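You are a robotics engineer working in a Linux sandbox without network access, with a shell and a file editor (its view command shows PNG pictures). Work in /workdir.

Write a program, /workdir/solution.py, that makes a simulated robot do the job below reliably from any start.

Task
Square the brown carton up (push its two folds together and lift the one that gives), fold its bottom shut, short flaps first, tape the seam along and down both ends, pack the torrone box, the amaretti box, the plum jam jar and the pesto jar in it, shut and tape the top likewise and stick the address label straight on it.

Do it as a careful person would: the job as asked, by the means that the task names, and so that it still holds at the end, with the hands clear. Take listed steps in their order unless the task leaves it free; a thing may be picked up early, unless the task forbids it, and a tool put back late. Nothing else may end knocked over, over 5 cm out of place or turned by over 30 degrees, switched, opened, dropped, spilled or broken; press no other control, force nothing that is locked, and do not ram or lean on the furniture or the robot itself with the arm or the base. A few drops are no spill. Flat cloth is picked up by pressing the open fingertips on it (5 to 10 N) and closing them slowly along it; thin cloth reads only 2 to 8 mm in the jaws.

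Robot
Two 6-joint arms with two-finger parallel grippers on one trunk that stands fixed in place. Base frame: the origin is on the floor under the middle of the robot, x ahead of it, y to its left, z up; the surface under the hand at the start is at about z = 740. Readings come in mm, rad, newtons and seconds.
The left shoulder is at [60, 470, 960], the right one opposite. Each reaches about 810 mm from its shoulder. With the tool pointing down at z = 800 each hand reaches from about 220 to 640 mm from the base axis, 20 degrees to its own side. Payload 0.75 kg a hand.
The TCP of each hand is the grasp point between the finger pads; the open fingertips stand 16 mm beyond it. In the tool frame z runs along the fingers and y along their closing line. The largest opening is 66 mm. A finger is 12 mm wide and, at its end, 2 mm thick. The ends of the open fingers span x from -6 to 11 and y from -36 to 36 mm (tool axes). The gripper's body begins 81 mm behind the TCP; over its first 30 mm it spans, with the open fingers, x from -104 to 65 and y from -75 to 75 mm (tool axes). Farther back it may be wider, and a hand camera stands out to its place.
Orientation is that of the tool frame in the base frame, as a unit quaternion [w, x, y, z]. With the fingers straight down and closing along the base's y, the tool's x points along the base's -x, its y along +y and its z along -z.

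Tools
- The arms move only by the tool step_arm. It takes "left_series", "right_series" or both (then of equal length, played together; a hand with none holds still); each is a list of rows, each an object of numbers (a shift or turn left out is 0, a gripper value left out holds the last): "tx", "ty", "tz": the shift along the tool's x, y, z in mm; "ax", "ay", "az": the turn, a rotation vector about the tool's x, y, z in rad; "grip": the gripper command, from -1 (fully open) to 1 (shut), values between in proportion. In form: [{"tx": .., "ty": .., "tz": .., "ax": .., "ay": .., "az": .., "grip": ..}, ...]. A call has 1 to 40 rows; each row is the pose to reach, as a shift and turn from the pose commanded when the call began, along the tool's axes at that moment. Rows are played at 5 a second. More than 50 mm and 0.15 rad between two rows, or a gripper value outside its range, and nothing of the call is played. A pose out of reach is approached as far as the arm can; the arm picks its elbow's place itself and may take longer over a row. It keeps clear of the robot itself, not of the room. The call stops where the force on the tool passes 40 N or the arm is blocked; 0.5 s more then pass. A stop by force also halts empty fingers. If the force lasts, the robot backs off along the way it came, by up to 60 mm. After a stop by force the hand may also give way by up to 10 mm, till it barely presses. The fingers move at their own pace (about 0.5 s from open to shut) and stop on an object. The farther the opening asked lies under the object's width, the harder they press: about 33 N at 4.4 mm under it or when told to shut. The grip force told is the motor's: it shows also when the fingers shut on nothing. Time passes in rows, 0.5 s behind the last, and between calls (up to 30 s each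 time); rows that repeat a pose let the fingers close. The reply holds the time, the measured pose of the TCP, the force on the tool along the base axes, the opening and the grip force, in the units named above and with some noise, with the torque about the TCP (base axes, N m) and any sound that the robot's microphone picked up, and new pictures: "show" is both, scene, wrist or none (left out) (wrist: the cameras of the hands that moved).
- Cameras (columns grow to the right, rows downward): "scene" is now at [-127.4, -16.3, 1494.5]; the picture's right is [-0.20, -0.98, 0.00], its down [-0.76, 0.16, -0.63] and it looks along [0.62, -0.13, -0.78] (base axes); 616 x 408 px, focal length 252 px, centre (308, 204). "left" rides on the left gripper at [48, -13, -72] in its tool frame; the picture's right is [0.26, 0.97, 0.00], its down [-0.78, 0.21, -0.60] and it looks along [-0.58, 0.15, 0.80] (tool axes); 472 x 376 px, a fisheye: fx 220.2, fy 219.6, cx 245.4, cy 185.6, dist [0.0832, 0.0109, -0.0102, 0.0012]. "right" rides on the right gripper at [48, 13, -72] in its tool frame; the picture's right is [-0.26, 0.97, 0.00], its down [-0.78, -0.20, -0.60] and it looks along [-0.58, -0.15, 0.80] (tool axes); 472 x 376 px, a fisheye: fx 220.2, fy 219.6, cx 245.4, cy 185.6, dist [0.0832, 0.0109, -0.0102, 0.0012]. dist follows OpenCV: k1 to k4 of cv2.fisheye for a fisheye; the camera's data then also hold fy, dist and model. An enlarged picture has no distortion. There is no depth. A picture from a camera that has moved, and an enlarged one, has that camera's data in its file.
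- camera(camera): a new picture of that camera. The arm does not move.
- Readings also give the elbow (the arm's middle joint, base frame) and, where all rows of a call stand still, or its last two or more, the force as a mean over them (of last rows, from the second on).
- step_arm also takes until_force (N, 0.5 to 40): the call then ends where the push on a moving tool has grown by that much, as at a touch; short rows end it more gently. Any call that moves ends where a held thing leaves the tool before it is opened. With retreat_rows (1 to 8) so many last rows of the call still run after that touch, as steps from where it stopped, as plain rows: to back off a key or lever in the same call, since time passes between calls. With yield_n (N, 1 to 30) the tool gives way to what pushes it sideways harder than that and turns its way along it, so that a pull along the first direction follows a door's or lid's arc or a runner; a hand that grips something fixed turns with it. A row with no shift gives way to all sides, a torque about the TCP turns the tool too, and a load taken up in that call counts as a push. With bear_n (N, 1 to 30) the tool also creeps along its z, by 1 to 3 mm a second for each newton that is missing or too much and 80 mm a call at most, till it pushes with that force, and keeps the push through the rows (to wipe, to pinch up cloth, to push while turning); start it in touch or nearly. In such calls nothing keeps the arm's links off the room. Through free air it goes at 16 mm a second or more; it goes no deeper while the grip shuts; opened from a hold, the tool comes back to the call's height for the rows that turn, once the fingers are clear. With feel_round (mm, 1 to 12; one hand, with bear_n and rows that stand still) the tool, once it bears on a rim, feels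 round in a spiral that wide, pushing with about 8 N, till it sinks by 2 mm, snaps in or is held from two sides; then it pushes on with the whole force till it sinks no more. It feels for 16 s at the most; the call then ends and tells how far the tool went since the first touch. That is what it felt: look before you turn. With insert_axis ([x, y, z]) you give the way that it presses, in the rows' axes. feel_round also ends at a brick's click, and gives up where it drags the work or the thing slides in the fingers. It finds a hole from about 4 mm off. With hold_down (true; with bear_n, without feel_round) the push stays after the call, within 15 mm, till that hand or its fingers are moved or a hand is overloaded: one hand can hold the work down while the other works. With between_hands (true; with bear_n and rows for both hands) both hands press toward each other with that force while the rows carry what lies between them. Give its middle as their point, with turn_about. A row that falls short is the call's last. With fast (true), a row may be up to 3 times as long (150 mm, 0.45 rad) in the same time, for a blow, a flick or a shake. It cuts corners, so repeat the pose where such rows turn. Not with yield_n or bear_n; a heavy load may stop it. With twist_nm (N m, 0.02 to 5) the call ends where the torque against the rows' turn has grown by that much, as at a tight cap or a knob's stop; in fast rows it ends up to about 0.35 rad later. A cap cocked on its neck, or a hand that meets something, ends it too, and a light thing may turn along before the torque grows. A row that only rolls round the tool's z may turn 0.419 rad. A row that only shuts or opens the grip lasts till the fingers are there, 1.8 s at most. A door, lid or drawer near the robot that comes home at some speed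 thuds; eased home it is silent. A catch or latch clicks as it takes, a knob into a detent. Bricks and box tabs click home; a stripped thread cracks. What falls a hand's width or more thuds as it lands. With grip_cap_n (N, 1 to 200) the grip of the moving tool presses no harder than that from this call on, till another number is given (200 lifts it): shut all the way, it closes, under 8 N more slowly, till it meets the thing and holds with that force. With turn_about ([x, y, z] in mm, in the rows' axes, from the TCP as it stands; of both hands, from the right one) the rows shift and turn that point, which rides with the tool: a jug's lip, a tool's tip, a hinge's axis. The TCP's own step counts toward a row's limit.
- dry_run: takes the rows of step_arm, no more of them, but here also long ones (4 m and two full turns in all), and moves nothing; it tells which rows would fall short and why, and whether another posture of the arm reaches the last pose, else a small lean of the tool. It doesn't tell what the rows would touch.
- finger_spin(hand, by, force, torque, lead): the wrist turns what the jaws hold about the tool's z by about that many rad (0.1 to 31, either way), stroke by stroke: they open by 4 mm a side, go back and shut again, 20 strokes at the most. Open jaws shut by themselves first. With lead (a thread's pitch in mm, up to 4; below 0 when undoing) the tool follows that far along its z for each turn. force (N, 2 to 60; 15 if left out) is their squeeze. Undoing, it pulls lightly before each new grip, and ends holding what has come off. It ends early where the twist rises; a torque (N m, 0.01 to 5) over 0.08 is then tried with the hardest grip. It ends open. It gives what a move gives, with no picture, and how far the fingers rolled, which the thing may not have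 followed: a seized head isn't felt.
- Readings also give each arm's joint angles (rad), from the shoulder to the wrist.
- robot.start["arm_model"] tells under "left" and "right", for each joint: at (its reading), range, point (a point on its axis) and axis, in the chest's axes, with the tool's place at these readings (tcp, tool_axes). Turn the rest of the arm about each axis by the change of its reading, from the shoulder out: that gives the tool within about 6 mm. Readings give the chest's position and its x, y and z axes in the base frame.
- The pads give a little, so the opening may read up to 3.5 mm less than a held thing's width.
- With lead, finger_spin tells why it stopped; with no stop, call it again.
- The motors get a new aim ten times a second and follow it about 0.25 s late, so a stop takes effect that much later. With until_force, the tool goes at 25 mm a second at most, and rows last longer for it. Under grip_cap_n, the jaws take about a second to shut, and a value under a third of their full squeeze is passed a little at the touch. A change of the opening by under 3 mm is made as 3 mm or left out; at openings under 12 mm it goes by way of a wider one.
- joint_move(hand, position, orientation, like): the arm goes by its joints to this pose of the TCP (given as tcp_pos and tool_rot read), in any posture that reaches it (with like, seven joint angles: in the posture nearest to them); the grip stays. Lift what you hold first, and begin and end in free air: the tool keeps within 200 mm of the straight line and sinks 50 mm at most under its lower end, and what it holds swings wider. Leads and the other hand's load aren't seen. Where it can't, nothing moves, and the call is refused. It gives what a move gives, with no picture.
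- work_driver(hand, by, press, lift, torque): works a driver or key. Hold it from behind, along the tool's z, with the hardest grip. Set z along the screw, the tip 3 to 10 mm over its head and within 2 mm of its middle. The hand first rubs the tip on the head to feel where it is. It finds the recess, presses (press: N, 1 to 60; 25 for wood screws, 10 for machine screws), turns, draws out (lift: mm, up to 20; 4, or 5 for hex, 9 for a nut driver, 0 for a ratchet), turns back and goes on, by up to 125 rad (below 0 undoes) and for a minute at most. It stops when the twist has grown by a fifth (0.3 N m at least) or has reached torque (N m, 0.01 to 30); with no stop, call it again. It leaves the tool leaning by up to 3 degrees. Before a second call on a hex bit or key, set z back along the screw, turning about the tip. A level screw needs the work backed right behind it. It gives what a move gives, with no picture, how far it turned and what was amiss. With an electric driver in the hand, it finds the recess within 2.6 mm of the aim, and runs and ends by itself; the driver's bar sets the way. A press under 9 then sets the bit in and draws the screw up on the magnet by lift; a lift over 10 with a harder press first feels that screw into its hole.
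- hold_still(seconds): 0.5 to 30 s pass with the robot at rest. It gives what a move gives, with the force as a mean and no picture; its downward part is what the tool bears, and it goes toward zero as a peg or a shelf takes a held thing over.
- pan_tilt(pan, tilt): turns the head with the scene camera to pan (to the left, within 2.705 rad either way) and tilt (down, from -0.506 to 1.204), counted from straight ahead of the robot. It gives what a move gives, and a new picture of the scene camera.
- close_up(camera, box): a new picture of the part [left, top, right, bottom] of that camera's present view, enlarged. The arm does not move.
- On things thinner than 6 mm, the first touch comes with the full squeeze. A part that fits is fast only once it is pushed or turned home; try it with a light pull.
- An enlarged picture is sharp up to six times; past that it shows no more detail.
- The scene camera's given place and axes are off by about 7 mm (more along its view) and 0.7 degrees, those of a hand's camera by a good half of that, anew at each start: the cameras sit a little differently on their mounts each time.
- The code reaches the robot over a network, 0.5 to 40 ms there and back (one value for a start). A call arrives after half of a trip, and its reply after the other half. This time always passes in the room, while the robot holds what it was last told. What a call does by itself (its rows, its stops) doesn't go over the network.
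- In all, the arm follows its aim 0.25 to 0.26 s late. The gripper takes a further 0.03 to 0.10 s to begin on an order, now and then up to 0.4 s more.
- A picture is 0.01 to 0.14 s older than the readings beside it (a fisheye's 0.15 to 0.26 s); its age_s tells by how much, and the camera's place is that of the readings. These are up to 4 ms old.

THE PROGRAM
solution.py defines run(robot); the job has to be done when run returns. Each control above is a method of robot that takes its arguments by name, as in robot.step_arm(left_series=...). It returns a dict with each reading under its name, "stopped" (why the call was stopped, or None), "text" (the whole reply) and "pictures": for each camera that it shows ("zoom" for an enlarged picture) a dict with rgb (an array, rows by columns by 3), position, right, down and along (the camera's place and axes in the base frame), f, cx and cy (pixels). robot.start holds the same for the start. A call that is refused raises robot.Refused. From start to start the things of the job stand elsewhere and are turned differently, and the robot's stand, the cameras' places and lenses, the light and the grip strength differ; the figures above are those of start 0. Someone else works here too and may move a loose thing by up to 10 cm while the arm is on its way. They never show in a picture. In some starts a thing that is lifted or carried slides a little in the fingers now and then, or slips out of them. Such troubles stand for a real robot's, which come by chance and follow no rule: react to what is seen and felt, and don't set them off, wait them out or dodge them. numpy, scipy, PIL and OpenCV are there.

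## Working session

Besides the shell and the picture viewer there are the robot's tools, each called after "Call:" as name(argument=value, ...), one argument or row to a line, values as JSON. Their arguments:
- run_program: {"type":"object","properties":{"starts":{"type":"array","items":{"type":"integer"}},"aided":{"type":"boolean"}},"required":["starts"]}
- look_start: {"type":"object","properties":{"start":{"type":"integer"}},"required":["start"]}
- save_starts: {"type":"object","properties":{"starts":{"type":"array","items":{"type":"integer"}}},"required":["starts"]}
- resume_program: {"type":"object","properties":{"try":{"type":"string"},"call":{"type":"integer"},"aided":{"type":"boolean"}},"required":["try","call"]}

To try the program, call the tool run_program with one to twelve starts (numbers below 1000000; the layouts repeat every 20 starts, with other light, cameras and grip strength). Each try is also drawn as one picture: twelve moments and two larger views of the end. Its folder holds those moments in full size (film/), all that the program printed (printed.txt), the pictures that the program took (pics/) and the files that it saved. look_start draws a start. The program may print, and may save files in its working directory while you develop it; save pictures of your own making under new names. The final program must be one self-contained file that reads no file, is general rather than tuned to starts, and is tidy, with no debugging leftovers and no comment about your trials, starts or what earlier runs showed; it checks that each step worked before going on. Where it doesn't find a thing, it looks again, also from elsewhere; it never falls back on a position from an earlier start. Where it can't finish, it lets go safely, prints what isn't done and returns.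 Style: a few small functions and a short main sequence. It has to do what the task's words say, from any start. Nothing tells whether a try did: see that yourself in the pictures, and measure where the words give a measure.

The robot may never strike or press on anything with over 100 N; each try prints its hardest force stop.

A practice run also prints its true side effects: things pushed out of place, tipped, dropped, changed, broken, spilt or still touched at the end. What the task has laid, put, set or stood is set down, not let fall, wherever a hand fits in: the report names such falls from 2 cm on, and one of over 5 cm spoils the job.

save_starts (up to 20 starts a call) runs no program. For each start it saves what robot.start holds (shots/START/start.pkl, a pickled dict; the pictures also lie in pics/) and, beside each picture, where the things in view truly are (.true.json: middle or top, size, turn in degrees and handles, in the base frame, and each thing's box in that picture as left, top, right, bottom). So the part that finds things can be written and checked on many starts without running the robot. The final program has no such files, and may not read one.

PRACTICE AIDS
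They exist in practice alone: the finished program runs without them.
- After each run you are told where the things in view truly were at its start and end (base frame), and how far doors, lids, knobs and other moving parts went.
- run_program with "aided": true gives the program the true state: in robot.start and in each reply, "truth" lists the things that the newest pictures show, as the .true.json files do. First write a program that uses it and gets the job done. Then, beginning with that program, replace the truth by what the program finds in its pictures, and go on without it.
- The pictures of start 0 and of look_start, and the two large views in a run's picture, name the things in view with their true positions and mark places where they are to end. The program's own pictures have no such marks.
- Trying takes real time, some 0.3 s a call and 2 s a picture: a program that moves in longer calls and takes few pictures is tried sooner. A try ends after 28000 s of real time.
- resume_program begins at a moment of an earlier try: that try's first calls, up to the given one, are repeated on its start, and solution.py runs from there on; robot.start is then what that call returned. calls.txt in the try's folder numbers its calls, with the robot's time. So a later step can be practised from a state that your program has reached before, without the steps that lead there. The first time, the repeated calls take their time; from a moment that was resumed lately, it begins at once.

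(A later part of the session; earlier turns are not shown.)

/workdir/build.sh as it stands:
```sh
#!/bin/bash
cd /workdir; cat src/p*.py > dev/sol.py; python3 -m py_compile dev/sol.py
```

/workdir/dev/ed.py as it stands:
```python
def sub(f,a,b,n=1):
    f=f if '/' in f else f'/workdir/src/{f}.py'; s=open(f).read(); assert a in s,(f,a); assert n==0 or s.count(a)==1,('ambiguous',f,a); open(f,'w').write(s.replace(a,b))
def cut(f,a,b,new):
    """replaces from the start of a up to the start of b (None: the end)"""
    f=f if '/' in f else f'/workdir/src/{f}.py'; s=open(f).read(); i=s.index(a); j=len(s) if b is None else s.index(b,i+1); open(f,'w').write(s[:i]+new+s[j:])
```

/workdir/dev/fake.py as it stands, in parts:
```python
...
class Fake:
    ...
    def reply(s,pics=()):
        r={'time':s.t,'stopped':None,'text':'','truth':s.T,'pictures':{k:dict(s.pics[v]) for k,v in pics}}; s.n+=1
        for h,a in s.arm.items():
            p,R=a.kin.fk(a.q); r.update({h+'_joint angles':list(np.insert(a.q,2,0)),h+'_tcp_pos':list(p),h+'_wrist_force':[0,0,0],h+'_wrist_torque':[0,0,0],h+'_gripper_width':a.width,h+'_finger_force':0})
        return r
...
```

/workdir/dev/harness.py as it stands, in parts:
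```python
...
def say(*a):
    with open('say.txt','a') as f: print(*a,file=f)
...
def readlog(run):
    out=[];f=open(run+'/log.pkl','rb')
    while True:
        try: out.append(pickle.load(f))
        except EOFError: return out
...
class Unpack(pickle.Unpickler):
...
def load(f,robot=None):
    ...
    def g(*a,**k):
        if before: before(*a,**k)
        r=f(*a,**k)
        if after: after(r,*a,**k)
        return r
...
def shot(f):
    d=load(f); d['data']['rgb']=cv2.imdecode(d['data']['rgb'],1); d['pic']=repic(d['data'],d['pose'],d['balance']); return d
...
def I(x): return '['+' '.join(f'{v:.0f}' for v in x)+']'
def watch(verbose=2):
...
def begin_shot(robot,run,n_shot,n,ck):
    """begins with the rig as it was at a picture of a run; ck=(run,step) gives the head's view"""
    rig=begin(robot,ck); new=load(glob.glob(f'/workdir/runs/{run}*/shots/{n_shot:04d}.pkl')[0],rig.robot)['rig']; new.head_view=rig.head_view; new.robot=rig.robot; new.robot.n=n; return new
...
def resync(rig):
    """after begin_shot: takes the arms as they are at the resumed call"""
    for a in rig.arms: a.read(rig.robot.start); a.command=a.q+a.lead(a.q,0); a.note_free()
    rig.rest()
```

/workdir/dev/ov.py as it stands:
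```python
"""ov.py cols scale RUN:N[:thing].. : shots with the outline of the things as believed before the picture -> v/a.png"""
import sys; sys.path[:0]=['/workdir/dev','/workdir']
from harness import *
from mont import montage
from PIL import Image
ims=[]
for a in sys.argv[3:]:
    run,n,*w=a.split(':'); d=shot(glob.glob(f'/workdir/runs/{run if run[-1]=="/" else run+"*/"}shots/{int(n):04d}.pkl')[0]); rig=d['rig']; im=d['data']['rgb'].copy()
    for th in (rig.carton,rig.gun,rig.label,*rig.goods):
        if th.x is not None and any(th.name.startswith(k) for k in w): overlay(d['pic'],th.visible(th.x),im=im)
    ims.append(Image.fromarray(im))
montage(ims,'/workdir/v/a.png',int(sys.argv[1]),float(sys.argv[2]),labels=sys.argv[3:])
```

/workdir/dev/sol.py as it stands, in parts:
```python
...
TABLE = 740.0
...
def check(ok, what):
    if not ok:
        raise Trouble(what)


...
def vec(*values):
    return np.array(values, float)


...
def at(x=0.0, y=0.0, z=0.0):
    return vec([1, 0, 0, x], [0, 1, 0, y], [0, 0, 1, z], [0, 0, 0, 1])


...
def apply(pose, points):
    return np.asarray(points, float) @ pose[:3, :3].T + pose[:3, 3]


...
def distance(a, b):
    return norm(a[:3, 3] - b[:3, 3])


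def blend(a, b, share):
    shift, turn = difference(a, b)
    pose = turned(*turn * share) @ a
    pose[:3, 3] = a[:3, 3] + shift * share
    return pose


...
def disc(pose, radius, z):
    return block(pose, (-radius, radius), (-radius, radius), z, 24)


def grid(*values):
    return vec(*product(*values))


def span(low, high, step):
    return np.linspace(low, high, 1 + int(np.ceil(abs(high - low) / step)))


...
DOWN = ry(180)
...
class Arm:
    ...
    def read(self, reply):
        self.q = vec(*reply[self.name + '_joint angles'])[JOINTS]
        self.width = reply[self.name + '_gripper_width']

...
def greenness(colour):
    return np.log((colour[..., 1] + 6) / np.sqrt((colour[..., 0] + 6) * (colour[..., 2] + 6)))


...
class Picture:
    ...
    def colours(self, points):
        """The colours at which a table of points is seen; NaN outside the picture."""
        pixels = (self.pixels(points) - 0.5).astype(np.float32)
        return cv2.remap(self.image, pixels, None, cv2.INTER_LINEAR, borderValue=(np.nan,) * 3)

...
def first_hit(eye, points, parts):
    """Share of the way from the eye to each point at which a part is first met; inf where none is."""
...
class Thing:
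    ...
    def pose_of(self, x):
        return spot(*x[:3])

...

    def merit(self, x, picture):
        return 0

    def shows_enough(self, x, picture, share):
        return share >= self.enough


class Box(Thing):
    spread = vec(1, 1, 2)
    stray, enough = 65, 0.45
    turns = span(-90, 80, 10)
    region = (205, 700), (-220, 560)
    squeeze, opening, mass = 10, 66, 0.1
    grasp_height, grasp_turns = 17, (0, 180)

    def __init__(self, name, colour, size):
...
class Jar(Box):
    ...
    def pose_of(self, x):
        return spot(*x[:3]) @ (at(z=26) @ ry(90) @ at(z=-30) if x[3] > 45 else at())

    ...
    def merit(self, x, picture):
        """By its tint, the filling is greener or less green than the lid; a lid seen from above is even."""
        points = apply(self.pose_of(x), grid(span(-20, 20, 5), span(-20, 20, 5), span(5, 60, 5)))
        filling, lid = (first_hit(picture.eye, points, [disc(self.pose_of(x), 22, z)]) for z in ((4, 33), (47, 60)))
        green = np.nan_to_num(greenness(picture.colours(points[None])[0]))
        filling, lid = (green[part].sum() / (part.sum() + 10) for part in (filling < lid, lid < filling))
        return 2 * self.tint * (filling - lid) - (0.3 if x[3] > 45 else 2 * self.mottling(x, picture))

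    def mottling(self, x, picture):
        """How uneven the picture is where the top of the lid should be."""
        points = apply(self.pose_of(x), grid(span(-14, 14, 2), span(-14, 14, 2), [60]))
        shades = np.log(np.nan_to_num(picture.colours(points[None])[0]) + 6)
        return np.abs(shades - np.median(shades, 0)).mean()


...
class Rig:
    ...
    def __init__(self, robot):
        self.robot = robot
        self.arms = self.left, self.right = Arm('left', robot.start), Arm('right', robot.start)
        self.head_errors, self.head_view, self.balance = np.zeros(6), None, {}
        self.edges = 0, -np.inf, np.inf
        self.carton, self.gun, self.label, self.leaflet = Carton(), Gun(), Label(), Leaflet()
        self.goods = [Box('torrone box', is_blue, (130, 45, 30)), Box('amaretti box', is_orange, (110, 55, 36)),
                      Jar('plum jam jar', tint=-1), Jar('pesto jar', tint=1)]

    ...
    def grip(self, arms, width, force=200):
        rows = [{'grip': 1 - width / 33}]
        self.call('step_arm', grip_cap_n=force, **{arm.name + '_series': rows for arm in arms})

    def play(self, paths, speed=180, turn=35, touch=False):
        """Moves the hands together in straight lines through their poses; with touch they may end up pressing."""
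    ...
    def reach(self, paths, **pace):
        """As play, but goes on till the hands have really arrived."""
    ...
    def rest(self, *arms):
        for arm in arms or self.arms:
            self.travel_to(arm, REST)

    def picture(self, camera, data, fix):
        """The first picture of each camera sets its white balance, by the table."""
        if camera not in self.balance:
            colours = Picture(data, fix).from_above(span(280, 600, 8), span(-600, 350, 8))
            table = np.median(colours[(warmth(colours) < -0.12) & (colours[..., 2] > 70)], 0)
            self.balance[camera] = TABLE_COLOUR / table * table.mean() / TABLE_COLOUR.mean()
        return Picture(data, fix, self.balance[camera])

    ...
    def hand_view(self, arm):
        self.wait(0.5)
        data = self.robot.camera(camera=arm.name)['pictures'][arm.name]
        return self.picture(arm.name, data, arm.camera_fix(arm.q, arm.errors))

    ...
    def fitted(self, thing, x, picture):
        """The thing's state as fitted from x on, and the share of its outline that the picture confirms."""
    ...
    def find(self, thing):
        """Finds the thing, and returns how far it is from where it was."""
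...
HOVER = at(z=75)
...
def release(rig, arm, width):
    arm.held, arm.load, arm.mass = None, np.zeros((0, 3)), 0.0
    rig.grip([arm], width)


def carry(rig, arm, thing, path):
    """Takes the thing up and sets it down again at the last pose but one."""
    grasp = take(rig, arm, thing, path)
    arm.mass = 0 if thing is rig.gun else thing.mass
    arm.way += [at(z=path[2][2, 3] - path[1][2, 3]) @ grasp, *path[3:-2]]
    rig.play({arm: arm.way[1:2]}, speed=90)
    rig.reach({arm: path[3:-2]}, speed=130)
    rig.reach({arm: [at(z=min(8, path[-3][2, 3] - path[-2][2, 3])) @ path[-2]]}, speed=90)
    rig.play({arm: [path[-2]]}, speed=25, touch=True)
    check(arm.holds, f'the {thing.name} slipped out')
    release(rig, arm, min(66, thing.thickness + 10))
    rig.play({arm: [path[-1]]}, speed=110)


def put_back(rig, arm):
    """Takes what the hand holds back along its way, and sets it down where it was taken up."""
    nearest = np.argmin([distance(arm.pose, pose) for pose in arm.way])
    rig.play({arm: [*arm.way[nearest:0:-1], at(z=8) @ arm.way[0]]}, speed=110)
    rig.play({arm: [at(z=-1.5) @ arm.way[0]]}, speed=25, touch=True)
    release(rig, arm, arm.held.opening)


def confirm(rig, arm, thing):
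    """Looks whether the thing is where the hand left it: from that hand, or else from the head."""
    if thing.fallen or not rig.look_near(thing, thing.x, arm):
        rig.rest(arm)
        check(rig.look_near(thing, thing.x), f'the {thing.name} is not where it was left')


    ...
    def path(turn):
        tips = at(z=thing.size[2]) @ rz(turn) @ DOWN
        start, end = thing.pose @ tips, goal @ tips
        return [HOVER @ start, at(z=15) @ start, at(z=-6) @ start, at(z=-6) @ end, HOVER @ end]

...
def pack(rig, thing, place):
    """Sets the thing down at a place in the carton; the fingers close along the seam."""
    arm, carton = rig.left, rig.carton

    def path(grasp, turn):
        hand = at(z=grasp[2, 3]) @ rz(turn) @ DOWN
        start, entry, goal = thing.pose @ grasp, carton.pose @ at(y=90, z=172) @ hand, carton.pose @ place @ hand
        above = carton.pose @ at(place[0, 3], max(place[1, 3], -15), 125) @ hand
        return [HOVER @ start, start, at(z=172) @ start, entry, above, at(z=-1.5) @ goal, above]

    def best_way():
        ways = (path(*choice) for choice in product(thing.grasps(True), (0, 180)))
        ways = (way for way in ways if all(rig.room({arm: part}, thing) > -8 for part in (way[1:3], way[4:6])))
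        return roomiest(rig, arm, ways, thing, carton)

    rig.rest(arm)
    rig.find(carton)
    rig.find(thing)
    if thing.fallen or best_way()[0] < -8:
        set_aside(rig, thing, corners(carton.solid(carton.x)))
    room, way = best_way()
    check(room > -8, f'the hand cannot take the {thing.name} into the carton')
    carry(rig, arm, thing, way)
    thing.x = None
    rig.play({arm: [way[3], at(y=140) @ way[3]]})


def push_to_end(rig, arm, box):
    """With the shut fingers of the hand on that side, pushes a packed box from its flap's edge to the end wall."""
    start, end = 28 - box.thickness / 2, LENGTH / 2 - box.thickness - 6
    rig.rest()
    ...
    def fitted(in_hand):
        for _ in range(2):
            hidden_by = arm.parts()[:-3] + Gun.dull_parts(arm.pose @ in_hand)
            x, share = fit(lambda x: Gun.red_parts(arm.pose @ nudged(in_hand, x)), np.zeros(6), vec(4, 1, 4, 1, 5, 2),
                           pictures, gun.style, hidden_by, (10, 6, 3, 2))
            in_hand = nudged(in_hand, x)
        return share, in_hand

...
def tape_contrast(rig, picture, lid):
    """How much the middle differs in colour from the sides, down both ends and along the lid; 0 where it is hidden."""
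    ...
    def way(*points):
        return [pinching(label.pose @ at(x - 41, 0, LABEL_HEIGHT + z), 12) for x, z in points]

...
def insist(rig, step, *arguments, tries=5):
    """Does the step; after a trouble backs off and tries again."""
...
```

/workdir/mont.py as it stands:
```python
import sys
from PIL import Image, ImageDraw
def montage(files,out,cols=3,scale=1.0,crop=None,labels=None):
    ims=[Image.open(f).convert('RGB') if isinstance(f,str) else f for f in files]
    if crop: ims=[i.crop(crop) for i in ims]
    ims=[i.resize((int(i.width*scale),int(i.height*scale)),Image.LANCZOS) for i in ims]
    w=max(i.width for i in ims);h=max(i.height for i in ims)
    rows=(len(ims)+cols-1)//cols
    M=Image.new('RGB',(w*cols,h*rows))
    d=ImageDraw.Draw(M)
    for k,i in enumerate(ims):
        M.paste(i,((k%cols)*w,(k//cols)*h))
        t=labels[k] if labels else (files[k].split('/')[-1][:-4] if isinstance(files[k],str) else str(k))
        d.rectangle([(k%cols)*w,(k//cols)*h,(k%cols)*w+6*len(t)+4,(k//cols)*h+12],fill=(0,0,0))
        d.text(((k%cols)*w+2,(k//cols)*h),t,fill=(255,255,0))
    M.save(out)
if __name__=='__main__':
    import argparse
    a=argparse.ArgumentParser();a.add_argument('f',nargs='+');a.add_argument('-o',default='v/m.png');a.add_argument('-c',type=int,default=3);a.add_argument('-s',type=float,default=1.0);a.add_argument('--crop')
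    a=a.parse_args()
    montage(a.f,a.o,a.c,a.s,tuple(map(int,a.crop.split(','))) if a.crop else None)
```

View /workdir/v/a.png

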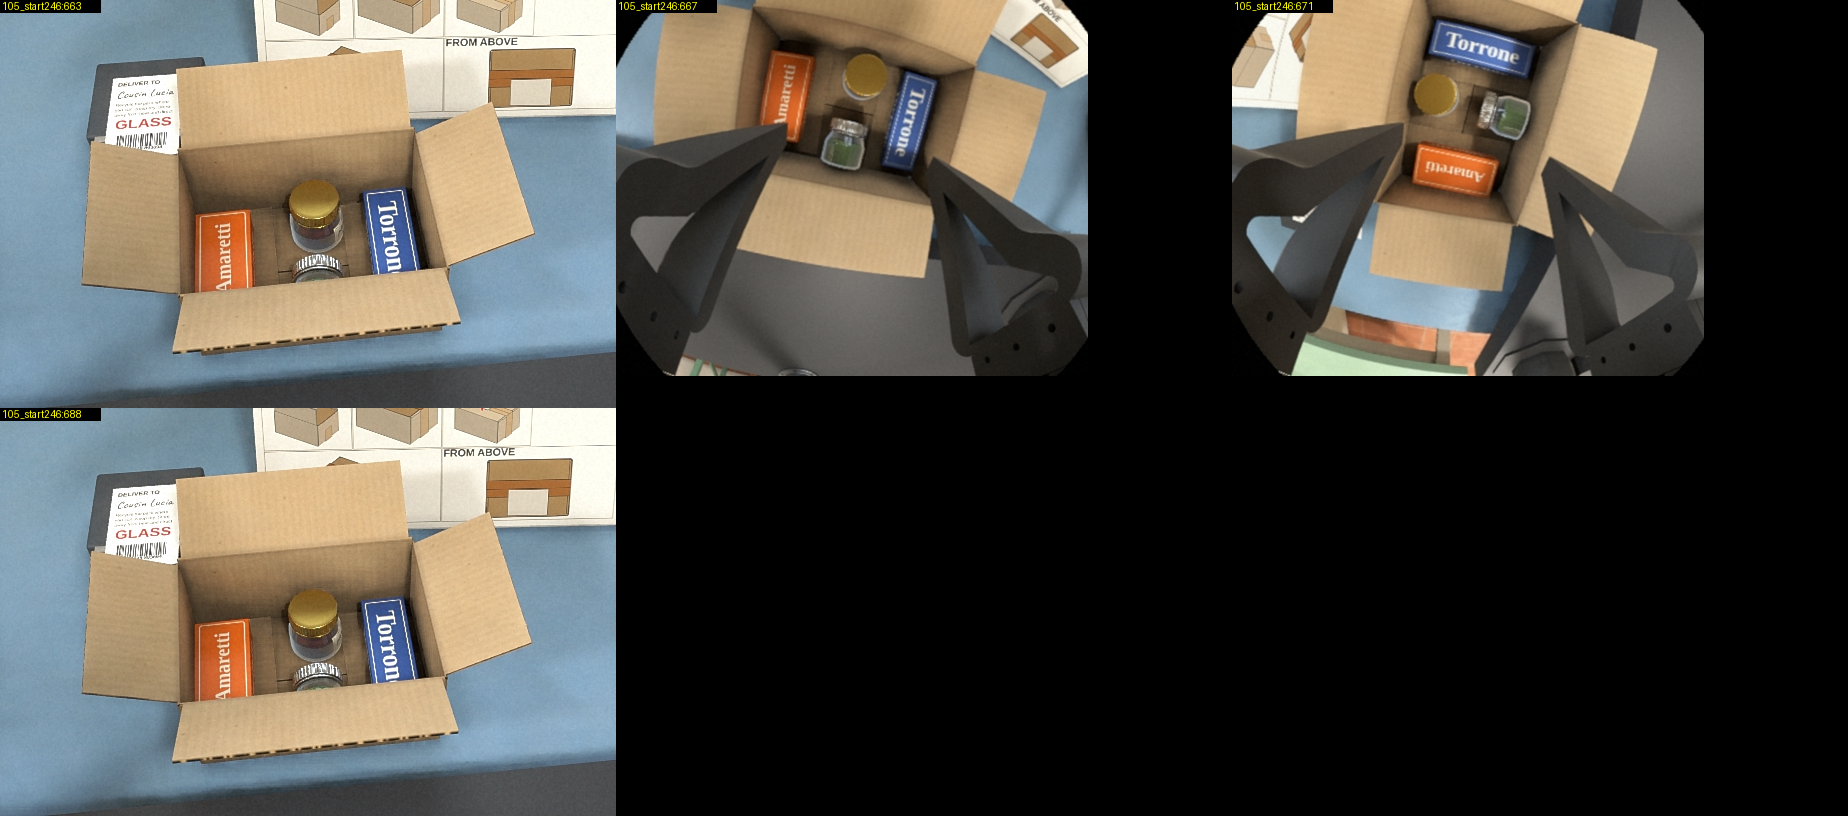

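```bash
cd /workdir; cat > dev/exp_in.py <<'E'
from harness import *
from sol import *
def run(robot):
    rig=begin_shot(robot,'104_start246',663,660,('104_start246','16')); watch(0); resync(rig)
    arm,carton,jar=rig.left,rig.carton,rig.goods[3]; rig.find(carton); rig.grip([arm],66)
    t=rig.robot.T['pesto jar']; jar.x=vec(*t['centre'][:2],0,90); jar.dropped=False
    hand=at(*t['centre'][:2],TABLE+26)@DOWN; goal=at(420,350,TABLE+20)@DOWN
    carry(rig,arm,jar,[at(z=172)@hand,hand,at(z=172)@hand,at(z=172)@goal,goal,at(z=100)@goal]); jar.x=vec(420,350,0,90); jar.dropped=True
    sol.insist(rig,pack,jar,at(-38,-3,3.5)); rig.rest(); rig.find(carton)
E
```

```text
(no output)
```

Call:
resume_program(
  try="104_start246",
  call=660,
  aided=true,
)

```text
start 246: the program ran to its end; ended at 1019 s after 62 calls; force stops 0; side effects: gift pesto was dropped, not set down; pesto jar was let fall 15 cm into its place; picture: runs/106_start246/film.png
truly, at the start (base frame, mm): brown carton middle [372.0, -134.0, 742.0], turned -99.0 degrees; torrone box middle [317.0, 86.0, 755.0], turned -98.0 degrees; brown carton inside top [323.0, -126.0, 823.0], turned -99.0 degrees; amaretti box middle [368.0, 255.0, 758.0], turned 61.0 degrees; plum jam jar middle [399.0, 83.0, 770.0], turned -1.0 degrees; pesto jar middle [232.0, 165.0, 770.0], turned -177.0 degrees; address label middle [506.0, 173.0, 815.0], turned -90.0 degrees; brown carton left bottom flap middle [286.0, -85.0, 748.0], turned to 0.0 degrees (shut 90.0, open 0.0); brown carton front bottom flap middle [277.0, -119.0, 742.0], turned to 0.0 degrees (shut 90.0, open 0.0); brown carton left wall middle [377.0, -99.0, 748.0], turned to 2.0 degrees (shut 90.0, open 0.0); brown carton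 back bottom flap middle [253.0, -277.0, 751.0], turned to 0.0 degrees (shut 90.0, open 0.0); brown carton left top flap middle [469.0, -113.0, 748.0], turned to 0.0 degrees (shut 90.0, open 0.0); brown carton back wall middle [348.0, -292.0, 751.0], turned to 178.0 degrees (shut 90.0, open 0.0); brown carton front top flap middle [467.0, -148.0, 742.0], turned to 0.0 degrees (shut 90.0, open 0.0); label feeder middle [532.0, 173.0, 777.0], turned -90.0 degrees; brown carton back top flap middle [443.0, -306.0, 751.0], turned to 0.0 degrees (shut 90.0, open 0.0)
truly, at the end (base frame, mm): brown carton middle [423.0, 11.0, 797.0], turned -90.0 degrees; torrone box middle [344.0, -74.0, 762.0], turned -179.0 degrees; amaretti box middle [339.0, 93.0, 765.0], turned 1.0 degrees; plum jam jar middle [385.0, 0.0, 774.0], turned -1.0 degrees; pesto jar middle [306.0, 4.0, 773.0], turned 153.0 degrees; address label middle [506.0, 173.0, 815.0], turned -90.0 degrees; red tape gun middle [474.0, -558.0, 769.0], turned 16.0 degrees; brown carton left top flap middle [338.0, 161.0, 867.0], turned to -64.0 degrees (shut 90.0, open 0.0); brown carton right top flap middle [344.0, -146.0, 866.0], turned to -65.9 degrees (shut 90.0, open 0.0); label feeder middle [532.0, 173.0, 777.0], turned -90.0 degrees; brown carton left wall middle [340.0, 124.0, 797.0], turned to 87.6 degrees (shut 90.0, open 0.0); brown carton right wall middle [342.0, -109.0, 797.0], turned to 87.6 degrees (shut 90.0, open 0.0); leaflet middle [625.0, -162.0, 873.0], turned -95.0 degrees
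truly, parts that move: brown carton left bottom flap turns from 90 (shut) to 0 (open) degrees: 0 at the start, 0 to 89.9 on the way, 89.9 at the end; brown carton front bottom flap turns from 90 (shut) to 0 (open) degrees: 0 at the start, 0 to 90.2 on the way, 90.2 at the end; brown carton left wall turns from 90 (shut) to 0 (open) degrees: 2 at the start, 2 to 87.6 on the way, 87.6 at the end; brown carton back bottom flap turns from 90 (shut) to 0 (open) degrees: 0 at the start, 0 to 90 on the way, 90 at the end; brown carton left top flap turns from 90 (shut) to 0 (open) degrees: 0 at the start, -64 to 0 on the way, -64 at the end; brown carton back wall turns from 90 (shut) to 0 (open) degrees: 178 at the start, 92.4 to 178 on the way, 92.4 at the end; brown carton front top flap turns from 90 (shut) to 0 (open) degrees: 0 at the start, -61.9 to 0 on the way, -61.9 at the end; brown carton back top flap turns from 90 (shut) to 0 (open) degrees: 0 at the start, -77.2 to 0 on the way, -63.2 at the end
```

```bash
cd /workdir/dev; cat calls.py; cat > arrive.py <<'E'
"""how far the hand is off after the long carry to the carton"""
from harness import *
from sol import *
import re
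E_={}
for run in sorted(glob.glob('/workdir/runs/104*')+glob.glob('/workdir/runs/099*')):
    marks={int(m[1]):int(m[2]) for m in re.finditer(r'== (\d+) call (\d+)',open(run+'/say.txt').read())}
    L={n:(name,kw,d) for n,name,kw,d in readlog(run)}
    for k in (12,14,16,17):
        if k not in marks: continue
        ns=[n for n in range(marks[k-1],marks[k]) if 'left_series' in L[n][1] and len(L[n][1]['left_series'])>=12 and L[n][2]['left_finger_force']>4 and L[n][2]['left_gripper_width']>30 and L[n][2]['left_tcp_pos'][1]<120]
        if not ns: continue
        n=ns[-1]; m=n
        while len(L[m+1][1]['left_series'])<=2: m+=1
        e=vec(*L[n][2]['left_tcp_pos'])-L[m][2]['left_tcp_pos']; E_.setdefault(k,[]).append(np.r_[e,m-n,L[m+1][2]['time']-L[n][2]['time']])
for k,v in E_.items(): v=np.array(v); print(k,len(v),'mean',v.mean(0),'absmax',np.abs(v).max(0))
E
python3 arrive.py
```

```text
"""calls.py RUN FROM TO [arms] : believed fingertip places, forces and widths after each call"""
import sys; sys.path.insert(0,'/workdir/dev')
from harness import *
from sol import *
run=glob.glob('/workdir/runs/'+sys.argv[1])[0]; a,b=int(sys.argv[2]),int(sys.argv[3]); which=sys.argv[4] if len(sys.argv)>4 else 'lr'
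rig=load(sorted(glob.glob(run+'/shots/*.pkl'))[-1])['rig']
for n,name,kw,d in readlog(run):
    if a<=n<=b:
        out=f"{n} {name[:6]}"
        if 'left_joint angles' in d:
            for arm in rig.arms:
                if arm.name[0] in which and (arm.name+'_series' in kw or kw.get('hand')==arm.name or name=='hold_still' or 'a' in which):
                    arm.read(d); out+=f" {arm.name[0]}{len(kw.get(arm.name+'_series',[]))}{I(arm.pose[:3,3])} F{I(d[arm.name+'_wrist_force'])} w{arm.width:.0f}"
        print(out,'STOP' if d.get('stopped') else '',d.get('sound','') or '')
12 23 mean [-1.3  1.7  1.   1.8  3.3] absmax [5.3 4.8 8.5 2.  4. ]
14 23 mean [0.4 0.6 0.6 1.5 3.1] absmax [5.1 3.4 6.6 2.  4.1]
16 23 mean [-0.2  1.5  0.1  1.6  3.1] absmax [3.8 4.7 3.8 2.  3.7]
17 22 mean [-1.1  0.1  0.9  1.7  3.2] absmax [4.2 3.6 5.2 2.  3.6]
```

```bash
cd /workdir; grep -h "tape \|label" runs/104_start*/say.txt | tr '\n' ';' | cut -c1-2600; echo; sed -n '/^def tape_contrast/,/^def lay_gun_down/p' src/p9.py | head -90; grep -n "def holds" -A4 src/p2.py; ls runs/104_start240/shots | awk '$1>"0795" && $1<"0930"' | tr '\n' ' '
```

```text
   tape 462 [17 13 74 71 19 8 14 20 26 26 26 20 17];   tape 831 [8 7 64 58 15 3 9 16 17 15 11 8 10];   RETRY 831 'a stretch of the tape is missing') tape_seam:2168 ct:132 check_tape:2113;   tape 920 [8 7 63 57 15 3 9 16 16 15 11 8 10];   label [ 0.9 -4.1 -0.1] 1.0;   tape 438 [36 18 50 52 31 16 46 46 12 13 13 12 11];   tape 807 [25 22 43 42 34 51 61 60 10 10 11 15 20];   label [-0.9 -5.  -0.5] 1.0;   tape 501 [9 7 71 70 44 44 45 46 47 50 52 49 43];   tape 860 [9 9 61 57 23 29 36 40 41 43 42 39 37];   label [ 4.6 -2.  -0.9] 0.7040816326530612;   tape 480 [24 21 53 50 26 29 31 27 23 19 15 13 12];   tape 852 [23 21 46 46 17 30 32 25 16 14 11 11 11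];   label [ 2.2 -4.1 -0.3] 1.0;   tape 468 [9 9 74 71 39 43 46 46 50 55 57 53 45];   tape 845 [17 17 62 59 38 43 47 52 51 52 50 46 39];   label [ 4.  -6.7 -0.2] 0.7040816326530612;   tape 480 [22 19 59 56 42 14 13 20 29 34 35 33 29];   tape 845 [14 13 47 45 14 22 34 37 33 27 26 23 18];   label [ 2.7 -3.8 -0.2] 1.0;   tape 457 [32 28 59 59 19 18 30 44 46 44 10 9 9];   tape 462 [30 15 43 43 37 27 19 43 51 48 13 16 18];   tape 829 [26 24 36 37 35 40 53 57 53 46 20 22 26];   label [ 2.  -4.9 -0.6] 1.0;   tape 478 [14 15 72 67 46 42 44 46 46 45 44 43 43];   tape 840 [9 7 64 58 37 41 43 44 43 43 41 41 42];   label [ 1.5 -4.2 -0.7] 1.0;   tape 499 [25 22 55 52 30 11 31 37 35 30 23 19 15];   tape 865 [20 17 45 45 18 35 48 51 48 41 33 14 14];   label [-0.5 -2.8 -0.3] 1.0;   tape 483 [28 27 45 45 32 12 15 19 16 10 9 15 20];   tape 844 [21 17 38 37 26 34 44 45 38 29 20 24 28];   label [2.6 0.5 0.1] 1.0;   tape 475 [14 13 64 60 47 51 49 45 44 43 43 40 38];   tape 831 [9 8 55 52 39 39 41 42 40 39 35 33 31];   label [ 4.5 -5.  -0.2] 0.7040816326530612;

def tape_contrast(rig, picture, lid):
    """How much the middle differs in colour from the sides, down both ends and along the lid; 0 where it is hidden."""
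    ends = [lid @ rz(turn) @ at(y=LENGTH / 2 + CARD) @ rx(-90) for turn in (0, 180)]
    stations = [end @ at(y=depth) for end in ends for depth in (16, 38)] + [lid @ at(y=y) for y in span(-100, 100, 25)]
    patch = grid((-15, -11, -7, 7, 11, 15, -50, -43, -36, 36, 43, 50), span(-6, 6, 3), [1])
    points = np.concatenate([apply(station, patch) for station in stations])
    colours = np.log(picture.colours(points[None])[0] + 6)
    colours[first_hit(picture.eye, points, rig.left.parts() + rig.right.parts()) < 1] = np.nan
    middle, sides = colours.reshape(len(stations), 2, -1, 3).mean(2).swapaxes(0, 1)
    facing = [apply(inv(station), picture.eye)[2] > 20 for station in stations]
    return np.nan_to_num(np.abs(middle - sides).max(1)) * facing


def check_tape(rig):
    """Looks from the head and from the right hand whether the seam is shut, and taped along and down both ends."""
    carton, arm = rig.carton, rig.right
    rig.find(carton)
    lid, picture = lid_of(carton), rig.zoom(corners(carton.solid(carton.x)), 30)
    brightness = picture.colours(apply(lid, grid(span(-70, 70, 2), span(-80, 80, 10), [0]))[None]).sum(-1)
    check(np.mean(brightness < 0.4 * np.median(brightness)) < 0.025, 'the flaps have sprung open')
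    contrast = tape_contrast(rig, picture, lid)
    rig.travel({arm: [lid @ at(-30, -205, 60) @ rz(-20) @ rx(54) @ SIDEWAYS]})
    contrast = np.maximum(contrast, tape_contrast(rig, rig.hand_view(arm), lid))
    rig.rest(arm)
    check(np.sum(contrast < 0.035) < carton.strips, 'a stretch of the tape is missing')


def tape_seam(rig):
    """Runs the gun up the right end, along the seam and down the left end, while the left hand holds the carton."""
    carton, left, right = rig.carton, rig.left, rig.right

    def stroke(*legs):
        poses = tape_stroke(lid_of(carton))
        return {right: [pose @ inv(rig.gun.in_hand) for leg in legs or poses for pose in poses[leg]]}

    def roll(inward, lag, *legs):
        """Presses on till the roller lags so far behind its aim, wherever the card turns out to be, and rolls."""
        way, inward = stroke(*legs)[right], lid[:3, :3] @ inward
        rig.play({right: way[:1]}, speed=30, turn=20, touch=True)
        missing = lag - inward @ ((right.aim - right.pose) @ rig.gun.in_hand)[:3, 3]
        deeper = at(*inward * np.clip(missing, 0, 10))
        rig.play({right: [deeper @ way[0]]}, speed=30, touch=True)
        rig.play({right: [deeper @ pose for pose in way[1:]]}, speed=30, turn=20, touch=True)

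    insist(rig, park_gun)
    carton.loose = [NEAR, FAR]
    shift_carton(rig, rig.taping_place)
    take_gun(rig, stroke)
    measure_gun(rig)
    rig.grip([left], 66)
    rig.travel({left: [holding_flaps(lid_of(carton), z) for z in (95, -16)]})
    check(rig.find(carton) < 15, 'the carton was moved')
    rig.reach({left: [holding_flaps(lid_of(carton), 70)]})
    rig.play({left: [holding_flaps(lid_of(carton), -16)]}, speed=50, touch=True)
    carton.x[4:] = 90
    rig.find(carton)
    check(min(carton.x[4:]) > 82, 'the flaps are not shut')
    lid = lid_of(carton)
    rig.reach(stroke('come'))
    roll((0, 1, 0), 17, 'up')
    rig.reach(stroke('onto'), speed=50, turn=25)
    measure_gun(rig)
    roll((0, 0, -1), 14, 'half')
    rig.play({left: [holding_flaps(lid, 35)]})
    rig.grip([left], 0)
    rig.reach({left: [holding_side(lid, 25)]})
    rig.play({left: [holding_side(lid, -36)]}, speed=50, touch=True)
    roll((0, 0, -1), 14, 'along')
    rig.reach(stroke('over'), speed=50, turn=25)
    measure_gun(rig)
    rig.play({left: [lid @ at(y=12) @ inv(lid) @ left.aim]}, speed=50, touch=True)
    roll((0, -1, 0), 17, 'down', 'cut')
    rig.play(stroke('leave'), speed=90)
    rig.play({left: [holding_side(lid, 25), at(40, 120, 90) @ holding_side(lid, 25)]})
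    rig.rest(left)
    rig.play(stroke('back'), speed=110)
    measure_gun(rig)
    lay_gun_down(rig)
    carton.strips += 1
    check_tape(rig)


def pinching(pose, pitch):
    """A hand that points along the pose's x axis, this much downward, with one finger above the other."""
    return pose @ ry(pitch) @ axes((0, -1, 0), (0, 0, -1), (1, 0, 0))


def take_label(rig):
    arm, label = rig.left, rig.label

52:    def holds(self):
53-        return self.held is not None and self.width > self.held.thickness - 6
54-
55-    def chain(self, q):
56-        """Pose of the hand by the plain model, and a point and the direction of each joint's axis."""
0807.pkl 0808.pkl 0818.pkl 0819.pkl 0826.pkl 0827.pkl 0830.pkl 0838.pkl 0839.pkl 0840.pkl 0844.pkl 0849.pkl 0859.pkl 0860.pkl 0863.pkl 0868.pkl 0878.pkl 0879.pkl 0896.pkl 0897.pkl 0907.pkl 0908.pkl 0915.pkl 0916.pkl 0919.pkl 0921.pkl 0923.pkl 0924.pkl 0929.pkl 
```

```bash
cd /workdir; python3 dev/ov.py 4 0.75 104_start240:827 104_start240:830 104_start240:916 104_start240:919
```

```text
(no output)
```

View /workdir/v/a.png

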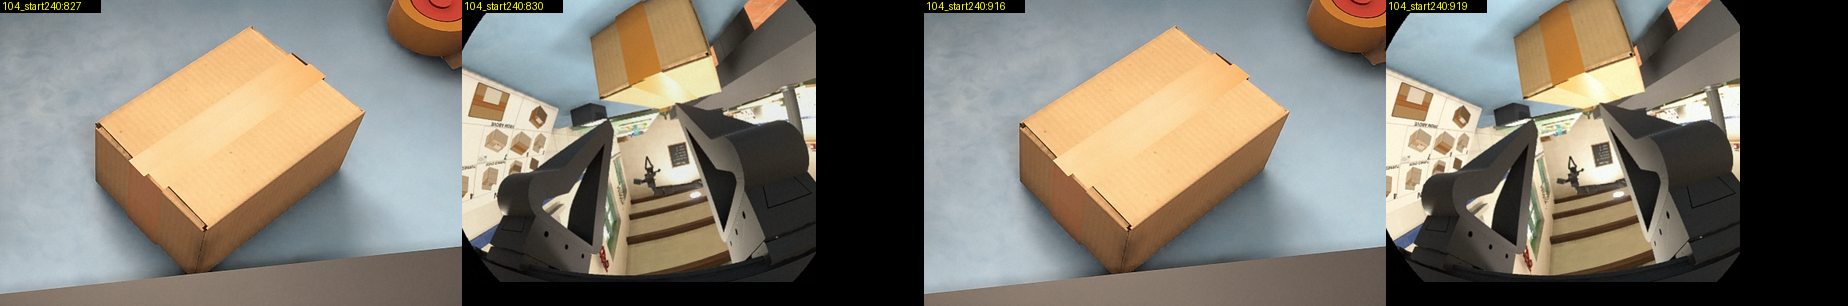

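```bash
cd /workdir/dev; python3 - <<'E'
from ed import *
sub('p9','''    """Looks from the head and from the right hand whether the seam is shut, and taped along and down both ends."""
''','''    """Looks from the head and from the right hand whether the seam is shut, and taped along and down both ends.

    At the rim of a patch of glare, tape and card look alike; so one plain spot on the lid does not count.
    """
''')
sub('p9','''    contrast = np.maximum(contrast, tape_contrast(rig, rig.hand_view(arm), lid))
    rig.rest(arm)
    check(np.sum(contrast < 0.035) < carton.strips, 'a stretch of the tape is missing')
''','''    plain = np.maximum(contrast, tape_contrast(rig, rig.hand_view(arm), lid)) < 0.035
    rig.rest(arm)
    check(plain[:4].sum() + plain[4:].sum() // 2 < carton.strips, 'a stretch of the tape is missing')
''')
cut('p4','''    def merit(self, x, picture):
        """By its tint''','''    def mottling''','''    def merit(self, x, picture):
        return 2 * self.contrast(x, picture) - (0.3 if x[3] > 45 else 2 * self.mottling(x, picture))

    def shows_enough(self, x, picture, share):
        return share >= self.enough and (x[3] < 45 or self.contrast(x, picture) > 0.05)

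    def contrast(self, x, picture):
        """How plainly the filling differs from the lid in the way of its tint: greener, or less green."""
        points = apply(self.pose_of(x), grid(span(-20, 20, 5), span(-20, 20, 5), span(5, 60, 5)))
        filling, lid = (first_hit(picture.eye, points, [disc(self.pose_of(x), 22, z)]) for z in ((4, 33), (47, 60)))
        green = np.nan_to_num(greenness(picture.colours(points[None])[0]))
        filling, lid = (green[part].sum() / (part.sum() + 10) for part in (filling < lid, lid < filling))
        return self.tint * (filling - lid)

''')
sub('p8','''        return [HOVER @ start, start, at(z=172) @ start, entry, above, at(z=-1.5) @ goal, above]
''','''        low = blend(goal, above, 0.25)
        return [HOVER @ start, start, at(z=172) @ start, entry, above, low, at(z=-1.5) @ goal, above]
''')
sub('p8','for part in (way[1:3], way[4:6])','for part in (way[1:3], way[4:7])')
sub('p8','''    carry(rig, arm, thing, way)
    thing.x = None
''','''    try:
        carry(rig, arm, thing, way)
    except Trouble:
        if arm.holds or distance(arm.pose, way[-2]) > 45:
            raise
        feel_for(rig, arm, thing, way[-2:])
    thing.x = None
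''')
sub('p8','''    check(arm.holds, f'the {thing.name} slipped out')
    release(rig, arm, min(66, thing.thickness + 10))
    rig.play({arm: [path[-1]]}, speed=110)
''','''    let_go(rig, arm, thing, path[-1])


def feel_for(rig, arm, thing, path):
    """After a slip just above the first pose of the path, feels whether the thing stands there all the same."""
    rig.grip([arm], thing.opening)
    rig.reach({arm: [at(z=3) @ path[0]]}, speed=50)
    rig.grip([arm], 0, thing.squeeze)
    let_go(rig, arm, thing, path[1])
''')
sub('p8','''def carry(rig, arm, thing, path):''','''def let_go(rig, arm, thing, away):
    check(arm.holds, f'the {thing.name} slipped out')
    release(rig, arm, min(66, thing.thickness + 10))
    rig.play({arm: [away]}, speed=110)


def carry(rig, arm, thing, path):''')
E
cd ..; ./build.sh; cd dev; cat > jartest6.py <<'E'
from harness import *
from sol import *
R=[r for r in pickle.load(open('jarfeat.pkl','rb')) if abs(r[2]['tilt']-90)<30]
C=[]
for f,k,t,o in R:
    d=shot(f); g=d['rig'].goods[k]; g.x=o[1][0]; x,s=d['rig'].fitted(g,g.x,d['pic']); C.append((round(float(g.contrast(x,d['pic'])),3),round(float(s),2),f[14:26],f[-8:-4]))
print(sorted(C)[:6])
for n in (687,688,689,705,706,723,724,725,726,741,742):
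    d=shot(f'/workdir/runs/104_start246/shots/{n:04d}.pkl'); g=d['rig'].goods[3]
    if g.fallen: print(n,I(g.x),'%.3f'%g.contrast(g.x,d['pic']),end='; ')
E
python3 jartest6.py 2>&1 | grep -v "Warn\|return"
```

```text
[(0.075, 0.53, '086_start0/s', '0291'), (0.12, 0.6, '103_start213', '0986'), (0.121, 0.62, '103_start213', '0961'), (0.121, 0.68, '103_start213', '0972'), (0.122, 0.66, '103_start213', '0973'), (0.123, 0.6, '103_start213', '0987')]
687 [210 247 90 90] 0.001; 688 [210 247 90 90] 0.003; 689 [210 247 90 90] 0.000; 705 [362 216 2 90] 0.001; 706 [322 166 7 90] 0.003; 723 [322 166 8 90] -0.001; 724 [322 166 8 90] 0.001; 725 [322 166 8 90] 0.002; 726 [370 115 14 90] 0.001; 741 [370 114 14 90] 0.004; 742 [372 108 15 90] 0.002; 
```

```bash
cd /workdir/dev; sed -i 's/self.contrast(x, picture) > 0.05/self.contrast(x, picture) > 0.04/' ../src/p4.py; python3 - <<'E'
from harness import *
import re
for run in sorted(glob.glob('/workdir/runs/09*')+glob.glob('/workdir/runs/104*')+glob.glob('/workdir/runs/08*')):
    try: s=open(run+'/say.txt').read()
    except OSError: continue
    ns=[int(m[1]) for m in re.finditer(r"RETRY (\d+) 'a move was stopped \(stopped in row \d+ \((?:left|right) hand\): the held",s)]
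    if not ns: continue
    L={n:(name,kw,d) for n,name,kw,d in readlog(run)}
    for n in ns:
        h='left' if 'left hand' in L[n][2]['stopped'] else 'right'
        print(run[14:],n,h,[L[m][2].get(h+'_gripper_width') for m in (n-2,n-1,n,n+1,n+2)],L[n][2][h+'_finger_force'],I(L[n][2][h+'_tcp_pos']))
E
```

```text
084_start4 154 left [66.0, 44.5, 24.0, 65.5, 65.5] 0.1 [313 143 855]
084_start8 224 left [48.8, 49.2, 21.0, 65.8, 65.8] 0.1 [268 120 878]
087_start10 787 right [21.6, 21.8, 0.0, 0.0, 0.0] 25.6 [510 -574 891]
088_start1 204 left [53.5, 54.0, 48.0, 56.0, 56.0] 12.8 [338 137 795]
088_start13 409 right [21.8, 21.8, 0.0, 0.0, 0.0] 4.4 [421 -619 820]
088_start15 475 right [21.8, 21.9, 0.0, 0.0, 0.0] 14.5 [466 -634 868]
088_start17 387 right [21.6, 21.6, 0.0, 0.0, 0.0] 19.3 [398 -556 983]
088_start4 391 right [21.8, 22.0, 6.2, 0.0, 0.0] 0.1 [458 -577 874]
088_start4 572 left [66.0, 44.5, 26.8, 34.8, 34.8] 0.0 [583 461 852]
088_start4 683 left [64.5, 53.0, 15.8, 23.5, 23.5] 0.0 [586 372 891]
088_start4 742 left [64.5, 53.2, 15.2, 23.2, 23.2] 0.0 [570 319 869]
088_start7 237 left [53.5, 53.5, 17.5, 26.0, 26.0] 0.1 [478 157 797]
088_start7 424 right [21.8, 22.0, 15.8, 0.0, 0.0] 0.1 [454 -595 864]
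090_start13 598 left [66.0, 54.1, 29.9, 38.1, 38.1] 0.3 [581 355 866]
093_start117 227 left [54.2, 54.3, 22.2, 29.9, 29.9] 0.1 [359 120 793]
094_start119 144 left [66.1, 44.5, 26.6, 34.7, 34.7] 0.1 [293 91 843]
098_start204 695 left [66.0, 44.8, 20.3, 28.2, 28.2] 0.0 [584 460 844]
098_start213 177 left [53.4, 53.4, 25.4, 33.4, 33.4] 0.2 [335 241 792]
098_start218 199 left [53.5, 53.5, 45.5, 53.5, 53.5] 13.2 [389 210 792]
099_start228 809 right [21.6, None, 0.0, 0.0, 0.0] 20.5 [525 -498 876]
099_start236 206 left [53.5, 53.3, 49.0, 48.6, 48.6] 12.2 [251 229 802]
099_start236 228 left [53.5, 53.5, 49.0, 48.8, 49.1] 13.2 [251 247 801]
104_start246 656 left [53.4, 53.4, 48.0, 56.1, 56.1] 14.8 [339 94 954]
104_start250 391 right [21.6, 22.1, 8.6, 0.0, 0.0] 0.0 [483 -577 867]
```

```bash
cd /workdir/dev; sed -n 28,54p ../src/p2.py; grep -n "holds" ../src/*.py
```

```text
    return [dict(zip(('tx', 'ty', 'tz', 'ax', 'ay', 'az'), np.r_[shift, np.radians(turn)].tolist()))
            for shift, turn in moves]


class Arm:
    """Kinematics of one arm, with its calibration and with the give of its soft joints."""

    def __init__(self, name, start):
        model, chest = start['arm_model'][name], vec(*start['chest position'])
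        self.name, self.side = name, 1 if name == 'left' else -1
        self.zero, self.range = vec(*model['at'])[JOINTS], vec(*model['range'])[JOINTS]
        self.points, self.axes = vec(*model['point'])[JOINTS] + chest, unit(vec(*model['axis'])[JOINTS])
        self.tip = axes(*model['tool_axes'], chest + model['tcp']) @ TIP
        self.errors = np.zeros(17)
        self.held, self.way, self.load, self.mass = None, [], np.zeros((0, 3)), 0.0
        self.read(start)
        self.command = self.q + self.lead(self.q, 0)
        self.note_free()

    def read(self, reply):
        self.q = vec(*reply[self.name + '_joint angles'])[JOINTS]
        self.width = reply[self.name + '_gripper_width']

    @property
    def holds(self):
        return self.held is not None and self.width > self.held.thickness - 6

../src/p2.py:52:    def holds(self):
../src/p7.py:239:        holds = [on_end_wall] if spread else [partial(astride_edge, carton, diagonal) for diagonal in (1, -1)]
../src/p7.py:241:        options = product((blend(carton.pose, goal, share) for share in (1, 0.5, 0.25)), holds)
../src/p8.py:71:    check(arm.holds, f'the {thing.name} slipped out')
../src/p8.py:97:    """Takes what the hand holds back along its way, and sets it down where it was taken up."""
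../src/p8.py:326:        if arm.holds or distance(arm.pose, way[-2]) > 45:
../src/p9.py:104:    check(arm.holds, 'the tape gun slipped out')
../src/p9.py:162:    """Runs the gun up the right end, along the seam and down the left end, while the left hand holds the carton."""
../src/p9.py:250:    """Lays the label on a long flap from its free end on, and holds that end down while the fingers let go."""
../src/p9.py:313:    if arm.holds and arm.held is rig.gun and arm.mass:
../src/p9.py:317:    elif arm.holds:
../src/p9.py:347:            check(not any(arm.held for arm in rig.arms), 'a hand cannot set down what it holds')
```

```bash
cd /workdir/dev; python3 - <<'E'
from ed import *
sub('p2','''        self.width = reply[self.name + '_gripper_width']
''','''        self.width, self.squeeze = reply[self.name + '_gripper_width'], reply[self.name + '_finger_force']
''')
sub('p2','''        return self.held is not None and self.width > self.held.thickness - 6
''','''        """Whether the fingers are still on what they took, if only on a narrower part of it."""
        return self.held is not None and self.width > self.held.thickness - (15 if self.squeeze > 5 else 6)
''')
cut('p8','def put_back','def confirm','''def put_back(rig, arm):
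    """Takes what the hand holds back along its way, and sets it down where it was taken up.

    A jar that has slid down to its neck hangs lower.
    """
    nearest = np.argmin([distance(arm.pose, pose) for pose in arm.way])
    way = [at(z=20 if arm.width < arm.held.thickness - 4 else 0) @ pose for pose in arm.way]
    rig.play({arm: [*way[nearest:0:-1], at(z=8) @ way[0]]}, speed=110)
    rig.play({arm: [at(z=-1.5) @ way[0]]}, speed=25, touch=True)
    release(rig, arm, arm.held.opening)


''')
E
grep -n "finger_force\|gripper_width" fake.py | head; cd ..; ./build.sh; sed -n 85,110p src/p9.py; python3 dev/calls.py 099_start236 204 212 l
```

```text
12:            p,R=a.kin.fk(a.q); r.update({h+'_joint angles':list(np.insert(a.q,2,0)),h+'_tcp_pos':list(p),h+'_wrist_force':[0,0,0],h+'_wrist_torque':[0,0,0],h+'_gripper_width':a.width,h+'_finger_force':0})
    load_gun(rig, gun.in_hand)
    rig.play({arm: gun_swing(gun, rig.carton.x[2]) + onward()[arm][:1]}, speed=110, turn=30)


def measure_gun(rig):
    """Finds how the gun sits in the hand."""
    arm, gun = rig.right, rig.gun

    def nudged(in_hand, x):
        return in_hand @ HANDLE @ at(*x[:3]) @ turned(*x[3:]) @ inv(HANDLE)

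    def fitted(in_hand):
        for _ in range(2):
            hidden_by = arm.parts()[:-3] + Gun.dull_parts(arm.pose @ in_hand)
            x, share = fit(lambda x: Gun.red_parts(arm.pose @ nudged(in_hand, x)), np.zeros(6), vec(4, 1, 4, 1, 5, 2),
                           pictures, gun.style, hidden_by, (10, 6, 3, 2))
            in_hand = nudged(in_hand, x)
        return share, in_hand

    check(arm.holds, 'the tape gun slipped out')
    pictures = [rig.hand_view(arm), rig.zoom(corners(Gun.red_parts(arm.pose @ gun.in_hand)), 40)]
    share, in_hand = max(map(fitted, [gun.in_hand, *map(gun_in_hand, span(26, 62, 9))]), key=lambda option: option[0])
    check(share > 0.45, 'the tape gun is not as it should be in the hand')
    load_gun(rig, in_hand)


204 step_a l1[243 103 759] F[-0 -1 2] w54  
205 step_a l1[243 106 770] F[1 -2 -7] w53  
206 step_a l12[247 231 776] F[-3 1 0] w49 STOP 
207 step_a l7[244 106 773] F[-4 10 14] w49  
208 step_a l3[245 104 769] F[-3 12 30] w49  
209 step_a l1[242 100 752] F[2 -0 1] w66  
210 step_a l8[257 99 872] F[1 0 -4] w66  
211 step_a  
212 step_a  
```

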